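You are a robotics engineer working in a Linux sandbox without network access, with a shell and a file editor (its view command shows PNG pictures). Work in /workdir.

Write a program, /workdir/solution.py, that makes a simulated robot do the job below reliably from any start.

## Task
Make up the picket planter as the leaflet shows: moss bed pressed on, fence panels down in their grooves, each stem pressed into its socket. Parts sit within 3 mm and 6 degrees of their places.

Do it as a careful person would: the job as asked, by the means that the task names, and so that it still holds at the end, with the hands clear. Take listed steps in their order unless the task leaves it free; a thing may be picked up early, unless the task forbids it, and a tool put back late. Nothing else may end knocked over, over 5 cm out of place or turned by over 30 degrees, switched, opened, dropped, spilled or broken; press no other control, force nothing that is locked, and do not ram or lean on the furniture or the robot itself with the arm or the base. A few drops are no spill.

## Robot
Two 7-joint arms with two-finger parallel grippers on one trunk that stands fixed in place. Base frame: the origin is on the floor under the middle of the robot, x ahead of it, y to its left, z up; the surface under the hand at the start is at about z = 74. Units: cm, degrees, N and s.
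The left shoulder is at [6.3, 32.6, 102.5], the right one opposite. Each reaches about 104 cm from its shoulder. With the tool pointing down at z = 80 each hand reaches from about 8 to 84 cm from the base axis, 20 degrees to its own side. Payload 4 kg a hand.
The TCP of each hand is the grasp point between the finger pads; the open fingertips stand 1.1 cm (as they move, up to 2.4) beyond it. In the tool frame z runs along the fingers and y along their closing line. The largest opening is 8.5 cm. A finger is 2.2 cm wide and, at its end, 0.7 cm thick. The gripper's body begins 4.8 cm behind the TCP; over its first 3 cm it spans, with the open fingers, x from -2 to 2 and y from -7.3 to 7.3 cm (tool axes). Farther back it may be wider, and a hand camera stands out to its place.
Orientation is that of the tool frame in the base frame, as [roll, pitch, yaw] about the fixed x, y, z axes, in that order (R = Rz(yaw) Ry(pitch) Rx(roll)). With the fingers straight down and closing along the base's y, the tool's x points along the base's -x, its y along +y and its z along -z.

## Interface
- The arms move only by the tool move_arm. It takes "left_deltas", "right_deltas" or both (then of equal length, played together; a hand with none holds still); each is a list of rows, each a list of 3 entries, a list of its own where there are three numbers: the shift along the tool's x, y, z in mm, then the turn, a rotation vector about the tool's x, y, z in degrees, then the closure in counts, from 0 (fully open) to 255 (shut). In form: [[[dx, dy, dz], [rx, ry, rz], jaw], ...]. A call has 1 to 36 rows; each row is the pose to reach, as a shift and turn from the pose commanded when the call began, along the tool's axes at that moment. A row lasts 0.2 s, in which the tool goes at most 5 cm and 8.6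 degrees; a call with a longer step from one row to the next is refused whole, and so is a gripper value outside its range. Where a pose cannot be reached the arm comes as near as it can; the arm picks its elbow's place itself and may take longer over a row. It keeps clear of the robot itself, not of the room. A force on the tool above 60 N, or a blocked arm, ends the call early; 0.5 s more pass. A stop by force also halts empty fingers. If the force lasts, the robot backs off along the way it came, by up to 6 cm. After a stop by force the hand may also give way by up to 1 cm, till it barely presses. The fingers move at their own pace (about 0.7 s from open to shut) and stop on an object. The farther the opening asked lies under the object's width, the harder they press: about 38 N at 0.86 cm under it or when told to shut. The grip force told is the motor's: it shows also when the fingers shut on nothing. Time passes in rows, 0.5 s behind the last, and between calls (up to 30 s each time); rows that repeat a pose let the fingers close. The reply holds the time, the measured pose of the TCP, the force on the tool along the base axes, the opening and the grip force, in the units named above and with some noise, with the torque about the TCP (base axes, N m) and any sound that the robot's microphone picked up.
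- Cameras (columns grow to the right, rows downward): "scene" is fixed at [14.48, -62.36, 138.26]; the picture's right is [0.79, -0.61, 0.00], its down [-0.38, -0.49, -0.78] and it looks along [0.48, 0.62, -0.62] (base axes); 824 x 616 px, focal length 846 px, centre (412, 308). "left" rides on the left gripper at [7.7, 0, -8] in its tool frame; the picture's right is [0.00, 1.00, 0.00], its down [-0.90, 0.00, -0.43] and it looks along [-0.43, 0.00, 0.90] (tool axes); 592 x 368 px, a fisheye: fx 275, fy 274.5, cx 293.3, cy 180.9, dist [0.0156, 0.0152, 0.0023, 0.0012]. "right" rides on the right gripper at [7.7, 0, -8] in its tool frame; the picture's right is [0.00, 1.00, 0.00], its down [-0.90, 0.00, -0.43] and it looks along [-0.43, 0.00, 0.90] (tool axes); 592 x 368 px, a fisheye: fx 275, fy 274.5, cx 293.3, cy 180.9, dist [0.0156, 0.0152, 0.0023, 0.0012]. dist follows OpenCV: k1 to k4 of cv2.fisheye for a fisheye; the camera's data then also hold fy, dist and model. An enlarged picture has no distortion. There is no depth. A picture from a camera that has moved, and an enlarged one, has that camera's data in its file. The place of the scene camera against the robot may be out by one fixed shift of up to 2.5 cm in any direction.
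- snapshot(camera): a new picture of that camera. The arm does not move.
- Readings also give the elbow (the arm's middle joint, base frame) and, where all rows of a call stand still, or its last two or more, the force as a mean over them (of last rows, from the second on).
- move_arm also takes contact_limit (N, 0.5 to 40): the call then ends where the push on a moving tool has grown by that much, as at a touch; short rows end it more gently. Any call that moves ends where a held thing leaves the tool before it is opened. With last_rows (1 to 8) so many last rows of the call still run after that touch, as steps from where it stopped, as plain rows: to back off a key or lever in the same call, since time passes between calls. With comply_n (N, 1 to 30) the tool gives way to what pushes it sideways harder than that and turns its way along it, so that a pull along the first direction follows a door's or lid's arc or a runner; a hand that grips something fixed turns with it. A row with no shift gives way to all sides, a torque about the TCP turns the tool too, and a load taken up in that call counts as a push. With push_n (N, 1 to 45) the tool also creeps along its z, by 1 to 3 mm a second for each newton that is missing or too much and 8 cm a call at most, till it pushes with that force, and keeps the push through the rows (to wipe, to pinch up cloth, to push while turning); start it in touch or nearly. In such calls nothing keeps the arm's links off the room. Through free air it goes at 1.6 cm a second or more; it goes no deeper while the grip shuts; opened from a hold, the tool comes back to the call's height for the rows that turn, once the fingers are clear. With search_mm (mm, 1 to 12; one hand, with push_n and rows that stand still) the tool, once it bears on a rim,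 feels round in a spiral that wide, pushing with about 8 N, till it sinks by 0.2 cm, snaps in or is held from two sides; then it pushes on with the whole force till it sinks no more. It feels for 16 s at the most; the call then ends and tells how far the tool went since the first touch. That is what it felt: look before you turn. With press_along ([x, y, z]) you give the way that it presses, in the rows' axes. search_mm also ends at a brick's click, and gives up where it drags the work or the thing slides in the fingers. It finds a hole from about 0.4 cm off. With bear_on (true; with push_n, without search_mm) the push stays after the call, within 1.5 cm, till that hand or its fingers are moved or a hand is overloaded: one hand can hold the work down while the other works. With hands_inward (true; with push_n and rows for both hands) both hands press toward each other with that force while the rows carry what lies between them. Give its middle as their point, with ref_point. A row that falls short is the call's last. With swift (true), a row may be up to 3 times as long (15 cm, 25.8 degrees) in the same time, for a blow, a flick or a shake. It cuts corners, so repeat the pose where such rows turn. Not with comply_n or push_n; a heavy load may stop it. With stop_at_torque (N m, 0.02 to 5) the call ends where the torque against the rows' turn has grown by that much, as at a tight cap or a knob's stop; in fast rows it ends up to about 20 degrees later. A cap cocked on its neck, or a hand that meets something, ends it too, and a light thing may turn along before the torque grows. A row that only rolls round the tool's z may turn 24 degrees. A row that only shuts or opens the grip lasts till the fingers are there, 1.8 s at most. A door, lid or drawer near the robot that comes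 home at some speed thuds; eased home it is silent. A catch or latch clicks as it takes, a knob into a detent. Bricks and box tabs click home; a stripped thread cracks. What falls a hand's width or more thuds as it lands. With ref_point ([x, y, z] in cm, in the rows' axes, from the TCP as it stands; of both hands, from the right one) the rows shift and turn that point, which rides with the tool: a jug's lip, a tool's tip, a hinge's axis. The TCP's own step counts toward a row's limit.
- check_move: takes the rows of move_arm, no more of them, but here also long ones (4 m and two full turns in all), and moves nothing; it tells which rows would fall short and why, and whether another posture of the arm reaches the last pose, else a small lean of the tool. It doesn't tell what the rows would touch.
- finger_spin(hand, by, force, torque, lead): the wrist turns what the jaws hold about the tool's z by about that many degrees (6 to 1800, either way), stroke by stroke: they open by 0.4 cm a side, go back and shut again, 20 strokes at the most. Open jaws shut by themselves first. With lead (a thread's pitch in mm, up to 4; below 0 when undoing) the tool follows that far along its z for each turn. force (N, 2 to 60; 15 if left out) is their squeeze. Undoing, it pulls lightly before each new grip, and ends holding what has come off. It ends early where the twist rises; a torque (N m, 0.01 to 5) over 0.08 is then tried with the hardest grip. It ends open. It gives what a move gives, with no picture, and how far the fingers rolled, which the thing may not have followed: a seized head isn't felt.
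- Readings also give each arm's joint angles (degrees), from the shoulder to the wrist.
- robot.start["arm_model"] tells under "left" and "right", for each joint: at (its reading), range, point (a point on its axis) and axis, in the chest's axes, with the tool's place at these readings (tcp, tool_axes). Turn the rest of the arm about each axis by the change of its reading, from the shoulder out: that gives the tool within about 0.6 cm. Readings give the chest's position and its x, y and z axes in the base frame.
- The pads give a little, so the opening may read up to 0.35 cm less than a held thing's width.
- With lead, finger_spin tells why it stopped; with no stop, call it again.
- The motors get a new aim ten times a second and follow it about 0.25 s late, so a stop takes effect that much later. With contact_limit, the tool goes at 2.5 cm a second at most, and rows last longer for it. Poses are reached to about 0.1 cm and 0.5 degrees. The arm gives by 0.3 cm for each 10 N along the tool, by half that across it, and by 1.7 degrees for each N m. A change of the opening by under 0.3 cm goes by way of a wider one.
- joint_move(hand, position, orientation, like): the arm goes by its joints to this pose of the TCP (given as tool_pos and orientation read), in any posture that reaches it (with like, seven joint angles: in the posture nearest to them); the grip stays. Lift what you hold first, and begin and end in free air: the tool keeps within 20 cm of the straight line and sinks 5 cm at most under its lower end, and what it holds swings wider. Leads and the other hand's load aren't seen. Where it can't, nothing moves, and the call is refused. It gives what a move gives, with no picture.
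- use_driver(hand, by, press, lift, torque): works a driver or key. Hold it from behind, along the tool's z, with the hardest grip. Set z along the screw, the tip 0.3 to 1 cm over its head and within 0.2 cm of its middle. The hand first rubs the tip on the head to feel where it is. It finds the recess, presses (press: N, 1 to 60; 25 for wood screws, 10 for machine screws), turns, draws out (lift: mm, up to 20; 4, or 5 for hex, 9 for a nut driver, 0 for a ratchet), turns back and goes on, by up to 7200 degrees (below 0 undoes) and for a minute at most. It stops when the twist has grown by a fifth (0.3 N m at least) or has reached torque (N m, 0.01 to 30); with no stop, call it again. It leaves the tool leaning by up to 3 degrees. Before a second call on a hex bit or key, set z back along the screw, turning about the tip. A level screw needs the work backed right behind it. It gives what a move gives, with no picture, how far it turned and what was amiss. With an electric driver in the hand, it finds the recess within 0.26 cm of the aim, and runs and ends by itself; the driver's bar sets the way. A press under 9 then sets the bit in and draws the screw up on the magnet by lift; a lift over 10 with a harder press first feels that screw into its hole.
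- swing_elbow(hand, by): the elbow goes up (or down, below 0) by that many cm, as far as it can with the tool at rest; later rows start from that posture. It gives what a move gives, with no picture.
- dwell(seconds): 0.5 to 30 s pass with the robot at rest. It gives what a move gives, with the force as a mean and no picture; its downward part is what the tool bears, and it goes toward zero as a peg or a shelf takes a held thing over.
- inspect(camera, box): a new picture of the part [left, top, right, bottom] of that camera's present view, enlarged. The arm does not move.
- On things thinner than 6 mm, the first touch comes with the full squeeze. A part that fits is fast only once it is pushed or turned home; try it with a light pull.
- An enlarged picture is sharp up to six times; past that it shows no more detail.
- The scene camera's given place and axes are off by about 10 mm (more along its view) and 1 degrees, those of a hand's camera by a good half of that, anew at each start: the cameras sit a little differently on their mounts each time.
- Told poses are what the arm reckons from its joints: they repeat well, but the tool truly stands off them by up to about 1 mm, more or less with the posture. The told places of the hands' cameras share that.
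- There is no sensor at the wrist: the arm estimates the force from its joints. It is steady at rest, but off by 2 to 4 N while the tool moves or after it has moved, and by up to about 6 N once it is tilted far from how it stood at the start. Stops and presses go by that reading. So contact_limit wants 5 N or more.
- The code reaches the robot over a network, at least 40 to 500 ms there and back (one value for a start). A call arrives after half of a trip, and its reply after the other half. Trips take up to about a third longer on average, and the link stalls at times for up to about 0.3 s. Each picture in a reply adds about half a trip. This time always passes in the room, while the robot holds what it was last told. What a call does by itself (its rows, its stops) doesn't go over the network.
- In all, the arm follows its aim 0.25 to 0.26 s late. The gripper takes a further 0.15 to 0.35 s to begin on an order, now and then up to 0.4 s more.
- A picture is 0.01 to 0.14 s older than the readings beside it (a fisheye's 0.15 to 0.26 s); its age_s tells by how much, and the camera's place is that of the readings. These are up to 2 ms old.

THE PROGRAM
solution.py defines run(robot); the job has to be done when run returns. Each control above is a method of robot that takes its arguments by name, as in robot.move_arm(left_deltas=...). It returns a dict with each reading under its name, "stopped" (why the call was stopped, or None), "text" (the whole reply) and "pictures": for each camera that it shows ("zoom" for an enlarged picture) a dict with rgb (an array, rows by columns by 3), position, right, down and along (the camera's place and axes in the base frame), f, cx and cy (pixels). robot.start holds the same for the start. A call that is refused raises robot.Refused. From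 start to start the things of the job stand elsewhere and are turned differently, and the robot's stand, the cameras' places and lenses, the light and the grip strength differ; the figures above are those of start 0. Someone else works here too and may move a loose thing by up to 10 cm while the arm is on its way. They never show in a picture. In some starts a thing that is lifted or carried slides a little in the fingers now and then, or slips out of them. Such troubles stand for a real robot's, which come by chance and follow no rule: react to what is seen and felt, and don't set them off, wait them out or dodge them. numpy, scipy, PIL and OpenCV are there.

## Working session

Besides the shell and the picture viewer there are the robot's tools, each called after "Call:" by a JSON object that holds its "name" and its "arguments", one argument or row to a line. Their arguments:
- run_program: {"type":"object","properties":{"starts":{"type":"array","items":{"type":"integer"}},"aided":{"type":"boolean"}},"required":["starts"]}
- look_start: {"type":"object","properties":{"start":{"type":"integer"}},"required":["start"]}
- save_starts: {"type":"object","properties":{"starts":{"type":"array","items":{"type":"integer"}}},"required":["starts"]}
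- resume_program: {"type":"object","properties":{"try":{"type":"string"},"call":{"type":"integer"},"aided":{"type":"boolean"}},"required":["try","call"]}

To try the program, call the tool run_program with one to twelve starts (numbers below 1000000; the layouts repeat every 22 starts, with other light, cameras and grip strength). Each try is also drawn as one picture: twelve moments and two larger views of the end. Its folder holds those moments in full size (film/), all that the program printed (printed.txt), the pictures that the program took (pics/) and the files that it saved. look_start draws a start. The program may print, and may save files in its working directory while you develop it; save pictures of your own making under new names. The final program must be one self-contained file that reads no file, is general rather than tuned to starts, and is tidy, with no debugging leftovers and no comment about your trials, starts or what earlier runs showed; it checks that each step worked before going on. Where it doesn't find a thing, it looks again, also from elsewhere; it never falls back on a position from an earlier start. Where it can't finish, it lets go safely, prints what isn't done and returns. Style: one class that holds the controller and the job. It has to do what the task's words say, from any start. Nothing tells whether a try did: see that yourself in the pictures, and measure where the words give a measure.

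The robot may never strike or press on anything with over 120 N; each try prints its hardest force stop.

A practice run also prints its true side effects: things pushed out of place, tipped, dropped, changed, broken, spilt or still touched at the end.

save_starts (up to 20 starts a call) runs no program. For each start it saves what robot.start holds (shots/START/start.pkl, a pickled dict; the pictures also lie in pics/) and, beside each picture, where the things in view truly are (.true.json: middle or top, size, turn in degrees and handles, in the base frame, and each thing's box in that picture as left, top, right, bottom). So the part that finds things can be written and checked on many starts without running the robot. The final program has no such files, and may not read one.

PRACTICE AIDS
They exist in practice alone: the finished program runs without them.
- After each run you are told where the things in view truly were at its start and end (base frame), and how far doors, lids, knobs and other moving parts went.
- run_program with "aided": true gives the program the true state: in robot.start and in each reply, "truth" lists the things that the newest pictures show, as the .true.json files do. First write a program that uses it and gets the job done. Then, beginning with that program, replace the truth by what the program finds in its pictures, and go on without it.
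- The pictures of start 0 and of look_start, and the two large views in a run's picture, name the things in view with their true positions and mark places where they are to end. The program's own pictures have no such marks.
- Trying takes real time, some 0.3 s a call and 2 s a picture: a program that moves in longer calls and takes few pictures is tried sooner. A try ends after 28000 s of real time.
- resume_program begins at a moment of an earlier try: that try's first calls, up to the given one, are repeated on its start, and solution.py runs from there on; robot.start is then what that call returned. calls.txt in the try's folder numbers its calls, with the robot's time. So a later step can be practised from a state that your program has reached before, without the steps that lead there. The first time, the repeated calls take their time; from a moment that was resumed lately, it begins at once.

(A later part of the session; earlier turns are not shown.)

```bash
cd /workdir && ls && wc -l src/*.py && cat build.sh && cat src/head.py src/geo.py src/body.py
```

```text
CAL.pkl
MT.pkl
PS.pkl
build.sh
dev.py
ed.py
fake.py
final.py
lib1.py
mont.py
old
pics
runs
shots
solution.py
src
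start0
t.py
t2.py
v
   79 src/body.py
   70 src/dbg.py
  108 src/find.py
  169 src/geo.py
   18 src/head.py
  539 src/job.py
  128 src/parts.py
  101 src/pic.py
 1212 total
#!/bin/bash
cd /workdir
python - "$1" <<'P'
import sys
s="\n\n\n".join(open(f'src/{f}.py').read().strip() for f in 'head geo body pic parts find job'.split())+"\n"
open('final.py','w').write(s)
open('solution.py','w').write(s+(open('src/dbg.py').read() if sys.argv[1]!='final' else ''))
P
"""Make up the picket planter: moss bed, fence panels, tulips and grass tufts.

The hand cameras are calibrated on the planter base and find the parts. One hand sets each part while
the other watches, so the part is measured against the base before it goes in and after.
Units are cm and degrees; poses are 4 x 4 matrices.
"""
from functools import cache
from itertools import product
from types import SimpleNamespace

import cv2
import numpy as np
from numpy.linalg import inv, norm
from scipy import ndimage
from scipy.sparse.csgraph import dijkstra
from scipy.spatial import ConvexHull
from scipy.spatial.transform import Rotation

# ---------------------------------------------------------------- geometry

X, Y, Z = np.eye(3)


def unit(v):
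    return v / (norm(v, axis=-1, keepdims=True) + 1e-12)


def turn_of(pose):
    """Rotation vector of a pose."""
    return Rotation.from_matrix(pose[..., :3, :3]).as_rotvec(degrees=True)


def sin(degrees):
    return np.sin(np.radians(degrees))


def cos(degrees):
    return np.cos(np.radians(degrees))


def frame(place=(0, 0, 0), axes=np.eye(3)):
    pose = np.eye(4)
    pose[:3, :3], pose[:3, 3] = axes, place
    return pose


def shift(x=0.0, y=0.0, z=0.0):
    return frame((x, y, z))


def turn(x=0.0, y=0.0, z=0.0):
    return frame(axes=cv2.Rodrigues(np.radians([x, y, z], dtype=float))[0])


def nudge(six):
    return shift(*six[:3]) @ turn(*six[3:])


def nudge_about(point, six):
    return shift(*point) @ nudge(six) @ shift(*-point)


def towards(place, z, x):
    """Pose at a place with the given z axis and its x axis as near to x as can be."""
    z = unit(np.asarray(z, float))
    y = unit(np.cross(z, x))
    return frame(place, np.c_[np.cross(y, z), y, z])


def carry(pose, points):
    return np.asarray(points, float) @ pose[:3, :3].T + pose[:3, 3]


def apart(a, b):
    """Distance and angle between two poses."""
    return norm(a[:3, 3] - b[:3, 3]), norm(turn_of(inv(a) @ b))


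def between(poses, step=4.0):
    """Poses along straight lines through the given ones, a row of move_arm apart, without the first."""
    path = []
    for a, b in zip(poses, poses[1:]):
        distance, angle = apart(a, b)
        count = int(max(distance / step, angle / 8)) + 1
        change = np.r_[(inv(a) @ b)[:3, 3], turn_of(inv(a) @ b)]
        path += [a @ nudge(change * k / count) for k in range(1, count + 1)]


def block(x, y, z):
    """A cuboid given by its spans, as the matrix that maps the cube from -1 to 1 onto it."""
    spans = np.array([x, y, z], float)
    return frame(spans.mean(1), np.diag(abs(spans[:, 1] - spans[:, 0]) / 2))


def about(half):
    return -half, half


def corners(blocks):
    cube = np.array(list(product((-1, 1), (-1, 1), (-1, 1), (1,))))
    return (cube @ np.swapaxes(blocks, -1, -2))[..., :3].reshape(-1, 3)


def grown(blocks, margin):
    sizes = norm(blocks[:, :3, :3], axis=1)
    return blocks * np.c_[1 + margin / sizes, np.ones(len(blocks))][:, None]


def gaps(moving, fixed, enough=2.5):
    """For each set of moving blocks, how far it is at least from all fixed blocks, up to enough."""
    def separation(axes, a, b):
        reach = abs(axes @ a[..., :3, :3]).sum(-1) + abs(axes @ b[..., :3, :3]).sum(-1)
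        return (abs(axes @ (a - b)[..., :3, 3:])[..., 0] - reach).max(-1)

    def sides(blocks):
        return unit(np.swapaxes(blocks[..., :3, :3], -1, -2))

    result = np.full(len(moving), enough)
    which, i, k = np.nonzero(separation(sides(fixed), moving[:, :, None], fixed) < enough)
    a, b = moving[which, i], fixed[k]
    across = unit(np.cross(sides(a)[:, :, None], sides(b)[:, None])).reshape(-1, 9, 3)
    np.minimum.at(result, which, separation(np.concatenate([sides(a), sides(b), across], 1), a, b))
    return result


def screened(points, eye, blocks):
    """Which points have one of the blocks between them and the eye."""
    inverse = inv(blocks)[:, :3]
    start = inverse[..., :3] @ (points + 0.25 * unit(eye - points)).T + inverse[..., 3:]
    rate = (inverse @ np.r_[eye, 1])[..., None] - start + 1e-9
    a, b = (-1 - start) / rate, (1 - start) / rate
    return (np.minimum(a, b).max(1).clip(0) < np.maximum(a, b).min(1).clip(None, 1)).any(0)


def ring(radius, z, centre=(0, 0), sides=20):
    a = np.arange(sides) * 2 * np.pi / sides
    return np.c_[centre[0] + radius * np.cos(a), centre[1] + radius * np.sin(a), np.full(sides, z)]


def lathe(profile, centre=(0, 0), sides=20):
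    return np.vstack([ring(radius, z, centre, sides) for radius, z in profile])


def slab(half_x, half_y, height, radius, bevel):
    """Corner points of a cuboid with rounded upright edges."""
    profile = [(radius - bevel, 0), (radius, bevel), (radius, height - bevel), (radius - bevel, height)]
    return np.vstack([lathe(profile, centre, 12) for centre in product(about(half_x - radius), about(half_y - radius))])


def shape(solids, step, marks=()):
    """Edge samples of a body made of convex solids and of outlines drawn on its faces."""
    edges, planes = [], []
    for owner, points in enumerate(solids):
        hull = ConvexHull(points)
        normals = hull.equations[:, :3]
        planes.append(np.unique(hull.equations.round(5), axis=0))
        for i, k in product(range(len(normals)), range(3)):
            j = hull.neighbors[i, k]
            if j > i and normals[i] @ normals[j] < 0.9999:
                edges.append((*points[np.delete(hull.simplices[i], k)], normals[i], normals[j], owner))
    for outline, normal in marks:
        for a, b in zip(outline, np.roll(outline, 1, axis=0)):
            out = normal + 0.01 * unit(np.cross(normal, b - a))
            edges.append((a, b, out, out, -1))
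    rows = []
    for a, b, n1, n2, owner in edges:
        count = max(1, round(norm(b - a) / step))
        rows += [(a + (b - a) * (k + 0.5) / count, unit(b - a), n1, n2, owner) for k in range(count)]
    columns = zip(("points", "tangent", "n1", "n2", "owner"), map(np.array, zip(*rows)))
    return SimpleNamespace(**dict(columns), planes=planes)


def outline_seen(body, eye):
    """Numbers of the body's edge samples that show from the eye."""
    sight = unit(eye - body.points)
    a, b = (body.n1 * sight).sum(1), (body.n2 * sight).sum(1)
    pick = np.flatnonzero((a * b < 0) | ((body.owner < 0) & (a > 0.2)))
    for owner, faces in enumerate(body.planes):
        depth = body.points[pick] @ faces[:, :3].T + faces[:, 3] - 0.02
        rate = (eye - body.points[pick]) @ faces[:, :3].T + 1e-9
        enter = np.where(rate < 0, -depth / rate, 0).max(1).clip(0)
        leave = np.where(rate > 0, -depth / rate, 1).min(1).clip(None, 1)
        pick = pick[(enter >= leave) | np.isin(body.owner[pick], (owner, -1))]
    return pick


# ---------------------------------------------------------------- the robot

SIDE = {"left": 1, "right": -1}
OTHER = {"left": "right", "right": "left"}
UPPER_ARM, FOREARM, WRIST = 42.08, 31.44, 30.95
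JOINT_LIMITS = np.array([175, 126, 175, 145, 175, 117, 175])
DOWN = turn(x=180)
SHUT, WIDE = 0.0, 8.5
CAMERA = towards((7.7, 0, -8), (-0.4311, 0, 0.9023), Y)
HOUSING = [block(about(3.75), about(3.75), (-13, -8.5)), block(about(4.7), about(4.7), (-36, -13)),
           block((5.6, 9.8), about(1.6), (-12.5, -8.0)), block((-6, -3.5), about(2), (-11.7, -7.8)),
           block((0, 8.5), about(4.5), (-19, -13))]


def fingertip(opening):
    """How far the fingers end beyond the TCP."""
    return np.sqrt(5.7 ** 2 - (opening / 2 - 0.5) ** 2) - 3.25


def gripper(opening):
    """Blocks of the hand in the tool's frame: the six of the fingers first."""
    tip, half = fingertip(opening), opening / 2
    spans = [(1.1, (half, half + 0.7), (tip - 3.75, tip)), (1.1, (half + 0.7, half + 1.35), (tip - 3.75, tip - 0.4)),
             (1.6, (half, half + 2.4), (tip - 6.3, tip - 3.75))]
    fingers = [block(about(x), side * np.array(y), z) for x, y, z in spans for side in (-1, 1)]
    return np.array(fingers + [block(about(2), about(6.2 + 0.13 * opening), (-10, tip - 6.3))] + HOUSING)


def pad_marks(y, z):
    """The light side faces of the finger pads."""
    face = np.array([(1.1, y[0], z[0]), (1.1, y[1], z[0]), (1.1, y[1], z[1]), (1.1, y[0], z[1])])
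    return shape([], 0.1, [(face, X), ((face * [1, -1, 1])[::-1], X)])


PADS = {SHUT: pad_marks((0.095, 0.568), (-1.365, 2.053)), WIDE: pad_marks((4.441, 4.95), (-2.668, 0.759))}


def wrist_of(poses):
    return poses[..., :3, 3] - WRIST * poses[..., :3, 2]


def postures(hand, shoulder, poses):
    """For each tool pose: joint angles with the elbow up, their margin to limits and dead points, and the elbow's place."""
    def bend(direction):
        about_z, about_y = np.arctan2(direction[..., 1], direction[..., 0]), np.arccos(direction[..., 2].clip(-1, 1))
        rotation = Rotation.from_euler("ZY", np.c_[about_z.ravel(), about_y.ravel()]).as_matrix()
        return about_z, about_y, np.swapaxes(rotation.reshape(*about_z.shape, 3, 3), -1, -2)

    side, swivel = SIDE[hand], np.radians(np.arange(-10, 66, 15))[:, None]
    wrist = (wrist_of(poses) - shoulder)[:, None]
    span, ahead = norm(wrist, axis=-1, keepdims=True), unit(wrist)
    up = unit(Z - ahead * ahead[..., 2:])
    along = (UPPER_ARM ** 2 - FOREARM ** 2 + span ** 2) / (2 * span)
    out = np.cos(swivel) * up + np.sin(swivel) * side * np.cross(up, ahead)
    elbow = along * ahead + np.sqrt((UPPER_ARM ** 2 - along ** 2).clip(0)) * out
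    q1, q2, upper = bend(unit(elbow))
    q3, q4, lower = bend((upper @ unit(wrist - elbow)[..., None])[..., 0])
    tool = lower @ upper @ poses[:, None, :3, :3]
    q5, q6, _ = bend(tool[..., 2])
    q7 = np.arctan2(-tool[..., 2, 1], tool[..., 2, 0])
    angles = np.degrees(np.stack([-side * q1, q2, side * q3, q4, side * q5, q6, side * q7], -1))
    margin = np.minimum(JOINT_LIMITS - abs(angles), 40).min(-1)
    lean = np.degrees(np.arccos(ahead[..., 2]) - np.arccos((along[..., 0] / UPPER_ARM).clip(-1, 1)))
    margin = np.minimum(np.min([margin, 1.5 * (angles[..., 3] - 12), 2 * angles[..., 5]], 0), 2 * lean)
    margin = np.where(span[..., 0] < UPPER_ARM + FOREARM, margin, -20)
    best = np.arange(len(poses)), (margin - 9 * abs(swivel[:, 0] - 0.6)).argmax(1)
    return angles[best], margin[best], shoulder + elbow[best]


def limb(a, b):
    return towards(a, b - a, (1, 0.01, 0)) @ block(about(5), about(5), (-3, norm(b - a) + 3))


def pinch(tip, tilt, width, opening, cost, heading=0, firm=True):
    """A grip: the tool's pose in the part's frame, with the fingers' ends at tip and leaning about their closing line."""
    tool = turn(z=heading) @ shift(*tip) @ turn(y=tilt) @ DOWN @ shift(z=-fingertip(width))
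    return SimpleNamespace(tool=tool, width=width, opening=opening, cost=cost, firm=firm)
```

```bash
cd /workdir && cat src/parts.py src/pic.py
```

```text
# ---------------------------------------------------------------- the kit

BASE, BED, LONG, SHORT = "planter base", "moss bed", "long panel", "short panel"
YELLOW, RED, TUFT = "yellow tulip", "red tulip", "grass tuft"
TABLE, BOARD = 74.0, 1.2
PLATE, POST_X, POST_Y, POST_TOP = 1.6, 3.6, 15.2, 6.6
BED_HEIGHT, PANEL_HEIGHT, PIN, COLLAR = 3.4, 6.0, 1.4, 0.63
SOCKETS = 4.7 * (np.arange(6) - 2.5)
LEAFLET_LEAN = 27
HALF_TURNS = np.array([turn(), turn(z=180)])
ANY_TURN = np.array([turn(z=angle) for angle in range(0, 360, 15)])


def greyness(rgb):
    return 300 * rgb[..., 2] / (rgb[..., 0] + rgb[..., 2] + 10)


def greenness(rgb):
    return 150 * (rgb[..., 1] - np.maximum(rgb[..., 0], rgb[..., 2])) / (rgb.mean(-1) + 20)


def filling(solids, step):
    """Points that fill convex solids."""
    points = []
    for solid in solids:
        low, size = solid.min(0), np.ptp(solid, axis=0)
        grid = np.array(list(product(*[(np.arange(n) + 0.5) / n for n in np.ceil(size / step)]))) * size + low
        faces = ConvexHull(solid).equations
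        points.append(grid[(grid @ faces[:, :3].T + faces[:, 3] < 0).all(1)])
    return np.vstack(points)


def base_model():
    blocks, solids = [block(about(4.6), about(16.2), (0, PLATE))], [slab(4.6, 16.2, PLATE, 0.2, 0.1)]
    for x, y in product(about(POST_X), (-POST_Y, 0, POST_Y)):
        span = (y - (0.85 if y >= 0 else 0.42), y + (0.85 if y <= 0 else 0.42))
        blocks.append(block((x - 0.42, x + 0.42), (y - 0.42, y + 0.42), (PLATE, 7.55)))
        solids.append(corners(block((x - 0.42, x + 0.42), span, (PLATE, POST_TOP))))
        solids.append(lathe([(0.26, 6.9), (0.36, 7.25), (0.32, 7.55)], (x, y), 10))
        if y:
            solids.append(corners(block((x - np.sign(x) * 0.85, x), (y - 0.42, y + 0.42), (PLATE, POST_TOP))))
    solids += [lathe([(0.5, PLATE), (0.5, 2.6), (0.3, 3.0)], (0, y), 12) for y in about(9.4)]
    return SimpleNamespace(body=shape(solids, 0.4), rough=shape(solids[:1], 0.4), cue=greyness, blocks=np.array(blocks),
                           paint={"pale": filling([corners(block(about(4.6), about(16.2), (1.2, PLATE)))], 0.4)},
                           rests=[turn()], turns=HALF_TURNS)


def bed_model():
    solid = slab(2.5, 13.8, BED_HEIGHT, 0.5, 0.05)
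    body = shape([solid], 0.3, [(ring(0.65, BED_HEIGHT, (0, y)), Z) for y in SOCKETS])
    grips = [pinch((x, 0, 1 + 1.1 * abs(sin(tilt))), tilt, 5, 6.4, abs(tilt) / 3 + 3 * abs(x) - 10, 90)
             for x in (-6, -3.6, 3.6, 6) for tilt in (-25, 0, 25)]
    return SimpleNamespace(body=body, rough=shape([solid], 0.3), cue=greenness, paint={"green": filling([solid], 0.4)},
                           blocks=block(about(2.5), about(13.8), (0, BED_HEIGHT))[None], rests=[turn()], turns=HALF_TURNS,
                           grips=grips, hover=6.8, entry=1.8, snaps=True)


def panel_model(length, pickets):
    half, pitch = length / 2, 1.2 + (length - 1 - 1.2 * pickets) / (pickets + 1)
    outlines = [[(x - 0.6, 0), (x + 0.6, 0), (x - 0.6, 5.2), (x + 0.6, 5.2), (x, PANEL_HEIGHT)]
                for x in pitch * (np.arange(pickets) - (pickets - 1) / 2)]
    stile = [(0.5, 0), (0.1, 0), (0, 0.15), (0, 5), (0.5, 5)]
    outlines += [[(side * (half - inward), z) for inward, z in stile] for side in (-1, 1)]
    solids = [np.array([(x, y, z) for x, z in outline for y in about(0.15)]) for outline in outlines]
    solids += [corners(block(about(half - 0.4), about(0.1), (z, z + 0.8))) for z in (0.8, 3.4)]
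    body = shape(solids, 0.25)
    grips = [pinch((0, 0, 3.7 + 1.1 * abs(sin(tilt))), tilt, 0.32, 1.8, abs(tilt) / 2) for tilt in (-30, -15, 0, 15, 30)]
    return SimpleNamespace(body=body, rough=body, cue=greyness, paint={"pale": filling(solids, 0.3)},
                           blocks=block(about(half), about(0.15), (0, PANEL_HEIGHT))[None], rests=[turn()], turns=HALF_TURNS,
                           grips=grips, hover=6.9, entry=5.3, snaps=False)


def stem_model(length, colour=None):
    """A tulip of the given colour, or a grass tuft."""
    pin = lathe([(0.22, 0), (0.335, 0.13), (0.335, PIN)])
    if colour:
        head = lathe([(0.5, -3.3), (1.04, -2.9), (1.29, -2.3), (1.3, -1.6), (1.18, -0.8), (0.83, -0.15)]) + length * Z
        green = [pin, lathe([(COLLAR, PIN), (COLLAR, 2.7), (0.45, 3.0)]), lathe([(0.27, 3), (0.27, length - 3.3)])]
        body, paint = shape([*green, head], 0.12), {"green": filling(green[1:], 0.25), colour: filling([head], 0.25)}
        upper = [block(about(1.1), about(1.1), (3.3, 8)), block(about(1.3), about(1.3), (length - 3.3, length))]
        rests = [shift(z=0.2), shift(-length / 2, 0, 0.55) @ turn(y=86) @ turn(z=180)]
        grips = [pinch((-1.1 * sin(tilt), 0, length - 1.9 - 1.1 * cos(tilt)), tilt, 2.52, 4.2, abs(tilt) / 3)
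                 for tilt in (-30, -15, 0, 15, 30, 45, 60, 90)]
    else:
        green = [pin, lathe([(COLLAR, PIN), (COLLAR, 3.0), (0.44, 3.33)]), lathe([(0.45, 3.33), (0.68, 5.2)]),
                 lathe([(0.68, 5.2), (1.3, 8.2)])]
        body, paint = shape(green, 0.1), {"green": filling(green, 0.2)}
        upper = [block(about(1), about(1), (3.3, 6)), block(about(1.5), about(1.5), (6, length))]
        rests = [shift(-5, 0, 0.48) @ turn(y=82) @ turn(z=180)]
        grips = [pinch((np.sign(tilt) * (1.1 * cos(tilt) - depth), 0, 1.52 + 1.1 * abs(sin(tilt))), tilt, 1.27, 3.0,
                       abs(abs(tilt) - 43) / 4 + 30 * (0.8 - depth))
                 for tilt in (-90, -55, 35, 45, 55, 70, 90, 115) for depth in (0.75, 0.45)]
        grips += [pinch((-1, 0, 6.5), tilt, 2.6, 4.8, 25, firm=False) for tilt in (60, 90, 120)]
    blocks = np.array([block(about(0.33), about(0.33), (0, PIN)), block(about(COLLAR), about(COLLAR), (PIN, 3.3)), *upper])
    return SimpleNamespace(body=body, rough=body, cue=None if colour else greenness, paint=paint, blocks=blocks,
                           rests=rests, turns=ANY_TURN, grips=grips, hover=3.0, entry=1.7, snaps=True)


KIT = {BASE: base_model(), BED: bed_model(), LONG: panel_model(14.3, 8), SHORT: panel_model(6.3, 3),
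       YELLOW: stem_model(13.8, "yellow"), RED: stem_model(12.6, "red"), TUFT: stem_model(9.9)}
SEATS = {BED: [shift(z=PLATE)],
         LONG: [shift(x, y, PLATE) @ turn(z=90) for x in (POST_X, -POST_X) for y in about(POST_Y / 2)],
         SHORT: [shift(0, y, PLATE) for y in about(POST_Y)],
         **{kind: [shift(0, y, PLATE + BED_HEIGHT - PIN) for y in about(SOCKETS[socket])]
            for kind, socket in ((YELLOW, 3), (TUFT, 4), (RED, 5))}}
BOARD_TOP = block(about(16), about(44), (-BOARD, 0))



def new_thing(kind, pose):
    """A thing on the table. seat is set once it sits in the planter, in_hand and grip while it is held."""
    return SimpleNamespace(kind=kind, model=KIT[kind], pose=pose, seat=None, in_hand=None, grip=None)


def middle_of(thing):
    points = corners(thing.model.blocks)
    return carry(thing.pose, (points.min(0) + points.max(0)) / 2)


def misplacement(pose, goal, model):
    """How far the foot of a part is from where it belongs."""
    foot = corners(model.blocks[0])[::2] * (1, 1, 0) * (model.turns is not ANY_TURN)
    return norm(carry(pose, foot) - carry(goal, foot), axis=1).max()


def best_of(ways, count=1):
    return sorted((way for way in ways if way.merit > -np.inf), key=lambda way: -way.merit)[:count]

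# ---------------------------------------------------------------- pictures

def pixels(view, points):
    """Pixel places of points given in the camera's frame."""
    x, y, z = np.moveaxis(points, -1, 0)
    if view.dist is None:
        scale = 1 / np.maximum(z, 1e-3)
    else:
        radius = np.hypot(x, y) + 1e-9
        angle = np.arctan2(radius, z).clip(0, 1.6)
        scale = angle * np.polyval(np.r_[view.dist[::-1], 1], angle ** 2) / radius
    return np.stack([view.f * x * scale + view.cx, view.fy * y * scale + view.cy], -1)


def sample(image, uv, border=cv2.BORDER_REPLICATE):
    uv = uv.astype(np.float32)
    return cv2.remap(image, uv[..., 0], uv[..., 1], cv2.INTER_LINEAR, borderMode=border)


def as_view(picture, **more):
    return SimpleNamespace(rgb=picture["rgb"].astype(np.float32), f=picture["f"], fy=picture.get("fy", picture["f"]),
                           cx=picture["cx"], cy=picture["cy"], dist=picture.get("dist"), **more)


def match_edges(view, body, pose, reach, cue, covers):
    """Pair a body's visible edges with edges in the picture, up to reach (cm) away.

    pose is the body's in the camera's frame, and so are the blocks that may cover it. cue turns colours
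    into a value that is high on the body; without it any change of colour counts.
    """
    pick = outline_seen(body, inv(pose)[:3, 3])
    pick = pick[~screened(carry(pose, body.points[pick]), np.zeros(3), covers)]
    points = body.points[pick]
    uv = pixels(view, carry(pose, points))
    along = pixels(view, carry(pose, points + 0.01 * body.tangent[pick])) - uv
    outward = pixels(view, carry(pose, points + 0.01 * (body.n1 + body.n2)[pick])) - uv
    per_cm = view.f / norm(carry(pose, points), axis=1)
    keep = ((uv > 4) & (uv < np.array(view.rgb.shape[1::-1]) - 5)).all(1) & (norm(along, axis=1) > 0.003 * per_cm)
    if keep.sum() < 6:
        return None
    along = unit(along[keep])
    normal = along[:, ::-1] * [1, -1]
    normal *= np.where((normal * outward[keep]).sum(1) < 0, -1, 1)[:, None]
    uv, span = uv[keep], max(3.0, reach * np.median(per_cm[keep]))
    offsets = np.arange(-int(2 * span) - 4, int(2 * span) + 5) / 2
    grid = uv[:, None] + offsets[:, None] * normal[:, None]
    profile = np.mean([sample(view.rgb, grid + k * along[:, None]) for k in (-1.5, -0.5, 0.5, 1.5)], 0)
    if cue:
        slope = -ndimage.gaussian_filter1d(cue(profile), 2, axis=1, order=1)
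    else:
        slope = norm(ndimage.gaussian_filter1d(profile, 2, axis=1, order=1), axis=2)
    peaks = (slope[:, 1:-1] >= slope[:, :-2]) & (slope[:, 1:-1] > slope[:, 2:]) & (abs(offsets[1:-1]) <= span)
    score = np.where(peaks, slope[:, 1:-1] * np.exp(-(offsets[1:-1] / span) ** 2), 0)
    best, rows = score.argmax(1) + 1, np.arange(len(uv))
    low, top, high = (slope[rows, best + k] for k in (-1, 0, 1))
    found = offsets[best] + 0.25 * (low - high) / np.minimum(low - 2 * top + high, -1e-6)
    weight = np.where(score.max(1) > 0, np.clip(top / 3 - 0.25, 0, 1), 0)
    return SimpleNamespace(points=points[keep], normal=normal, weight=weight, span=span, per_cm=np.median(per_cm[keep]),
                           target=(normal * uv).sum(1) + np.where(weight > 0, found, 0))


def misfit(view, pairs, pose):
    return (pixels(view, carry(pose, pairs.points)) * pairs.normal).sum(1) - pairs.target


def fit(sights, start, spread, reaches):
    """Adjust parameters till the bodies' edges lie on those in the pictures.

    A sight is (view, body, place, cue, covers); place(parameters) is the body's pose in the camera's
    frame. spread is how far each parameter may be from start. Gives the parameters and, for each
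    sight, the share of its edges that agree (nan where none can be seen).
    """
    start, spread = np.asarray(start, float), np.asarray(spread, float)
    now, shares = start.copy(), np.full(len(sights), np.nan)
    for reach in reaches:
        used = [(k, view, place, match_edges(view, body, place(now), reach, cue, covers))
                for k, (view, body, place, cue, covers) in enumerate(sights)]
        used = [entry for entry in used if entry[3]]
        if not used:
            break

        def errors(values):
            return np.concatenate([misfit(view, pairs, place(values)) for _, view, place, pairs in used])

        error = errors(now)
        slopes = np.array([(errors(now + 1e-3 * row) - error) / 1e-3 for row in np.diag(spread)]).T
        trust = np.concatenate([pairs.weight for *_, pairs in used])
        width = np.concatenate([np.full(len(pairs.weight), pairs.span) for *_, pairs in used])
        step = np.zeros(len(now))
        for narrow in (1, 0.5, 0.5, 0.25, 0.25, 0.15, 0.15, 0.15):
            weight = trust / (1 + ((error + slopes @ step) / np.maximum(narrow * width, 0.7)) ** 2) ** 2
            normal = slopes.T @ (weight[:, None] * slopes) + 4 * np.eye(len(now))
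            step = np.linalg.solve(normal, -slopes.T @ (weight * error) - 4 * (now - start) / spread)
        now = now + step * spread
        shares[:] = np.nan
        for k, view, place, pairs in used:
            near = abs(misfit(view, pairs, place(now))) < max(1.2, 0.05 * pairs.per_cm)
            shares[k] = np.mean(near & (pairs.weight > 0.3))
    return now, shares
```

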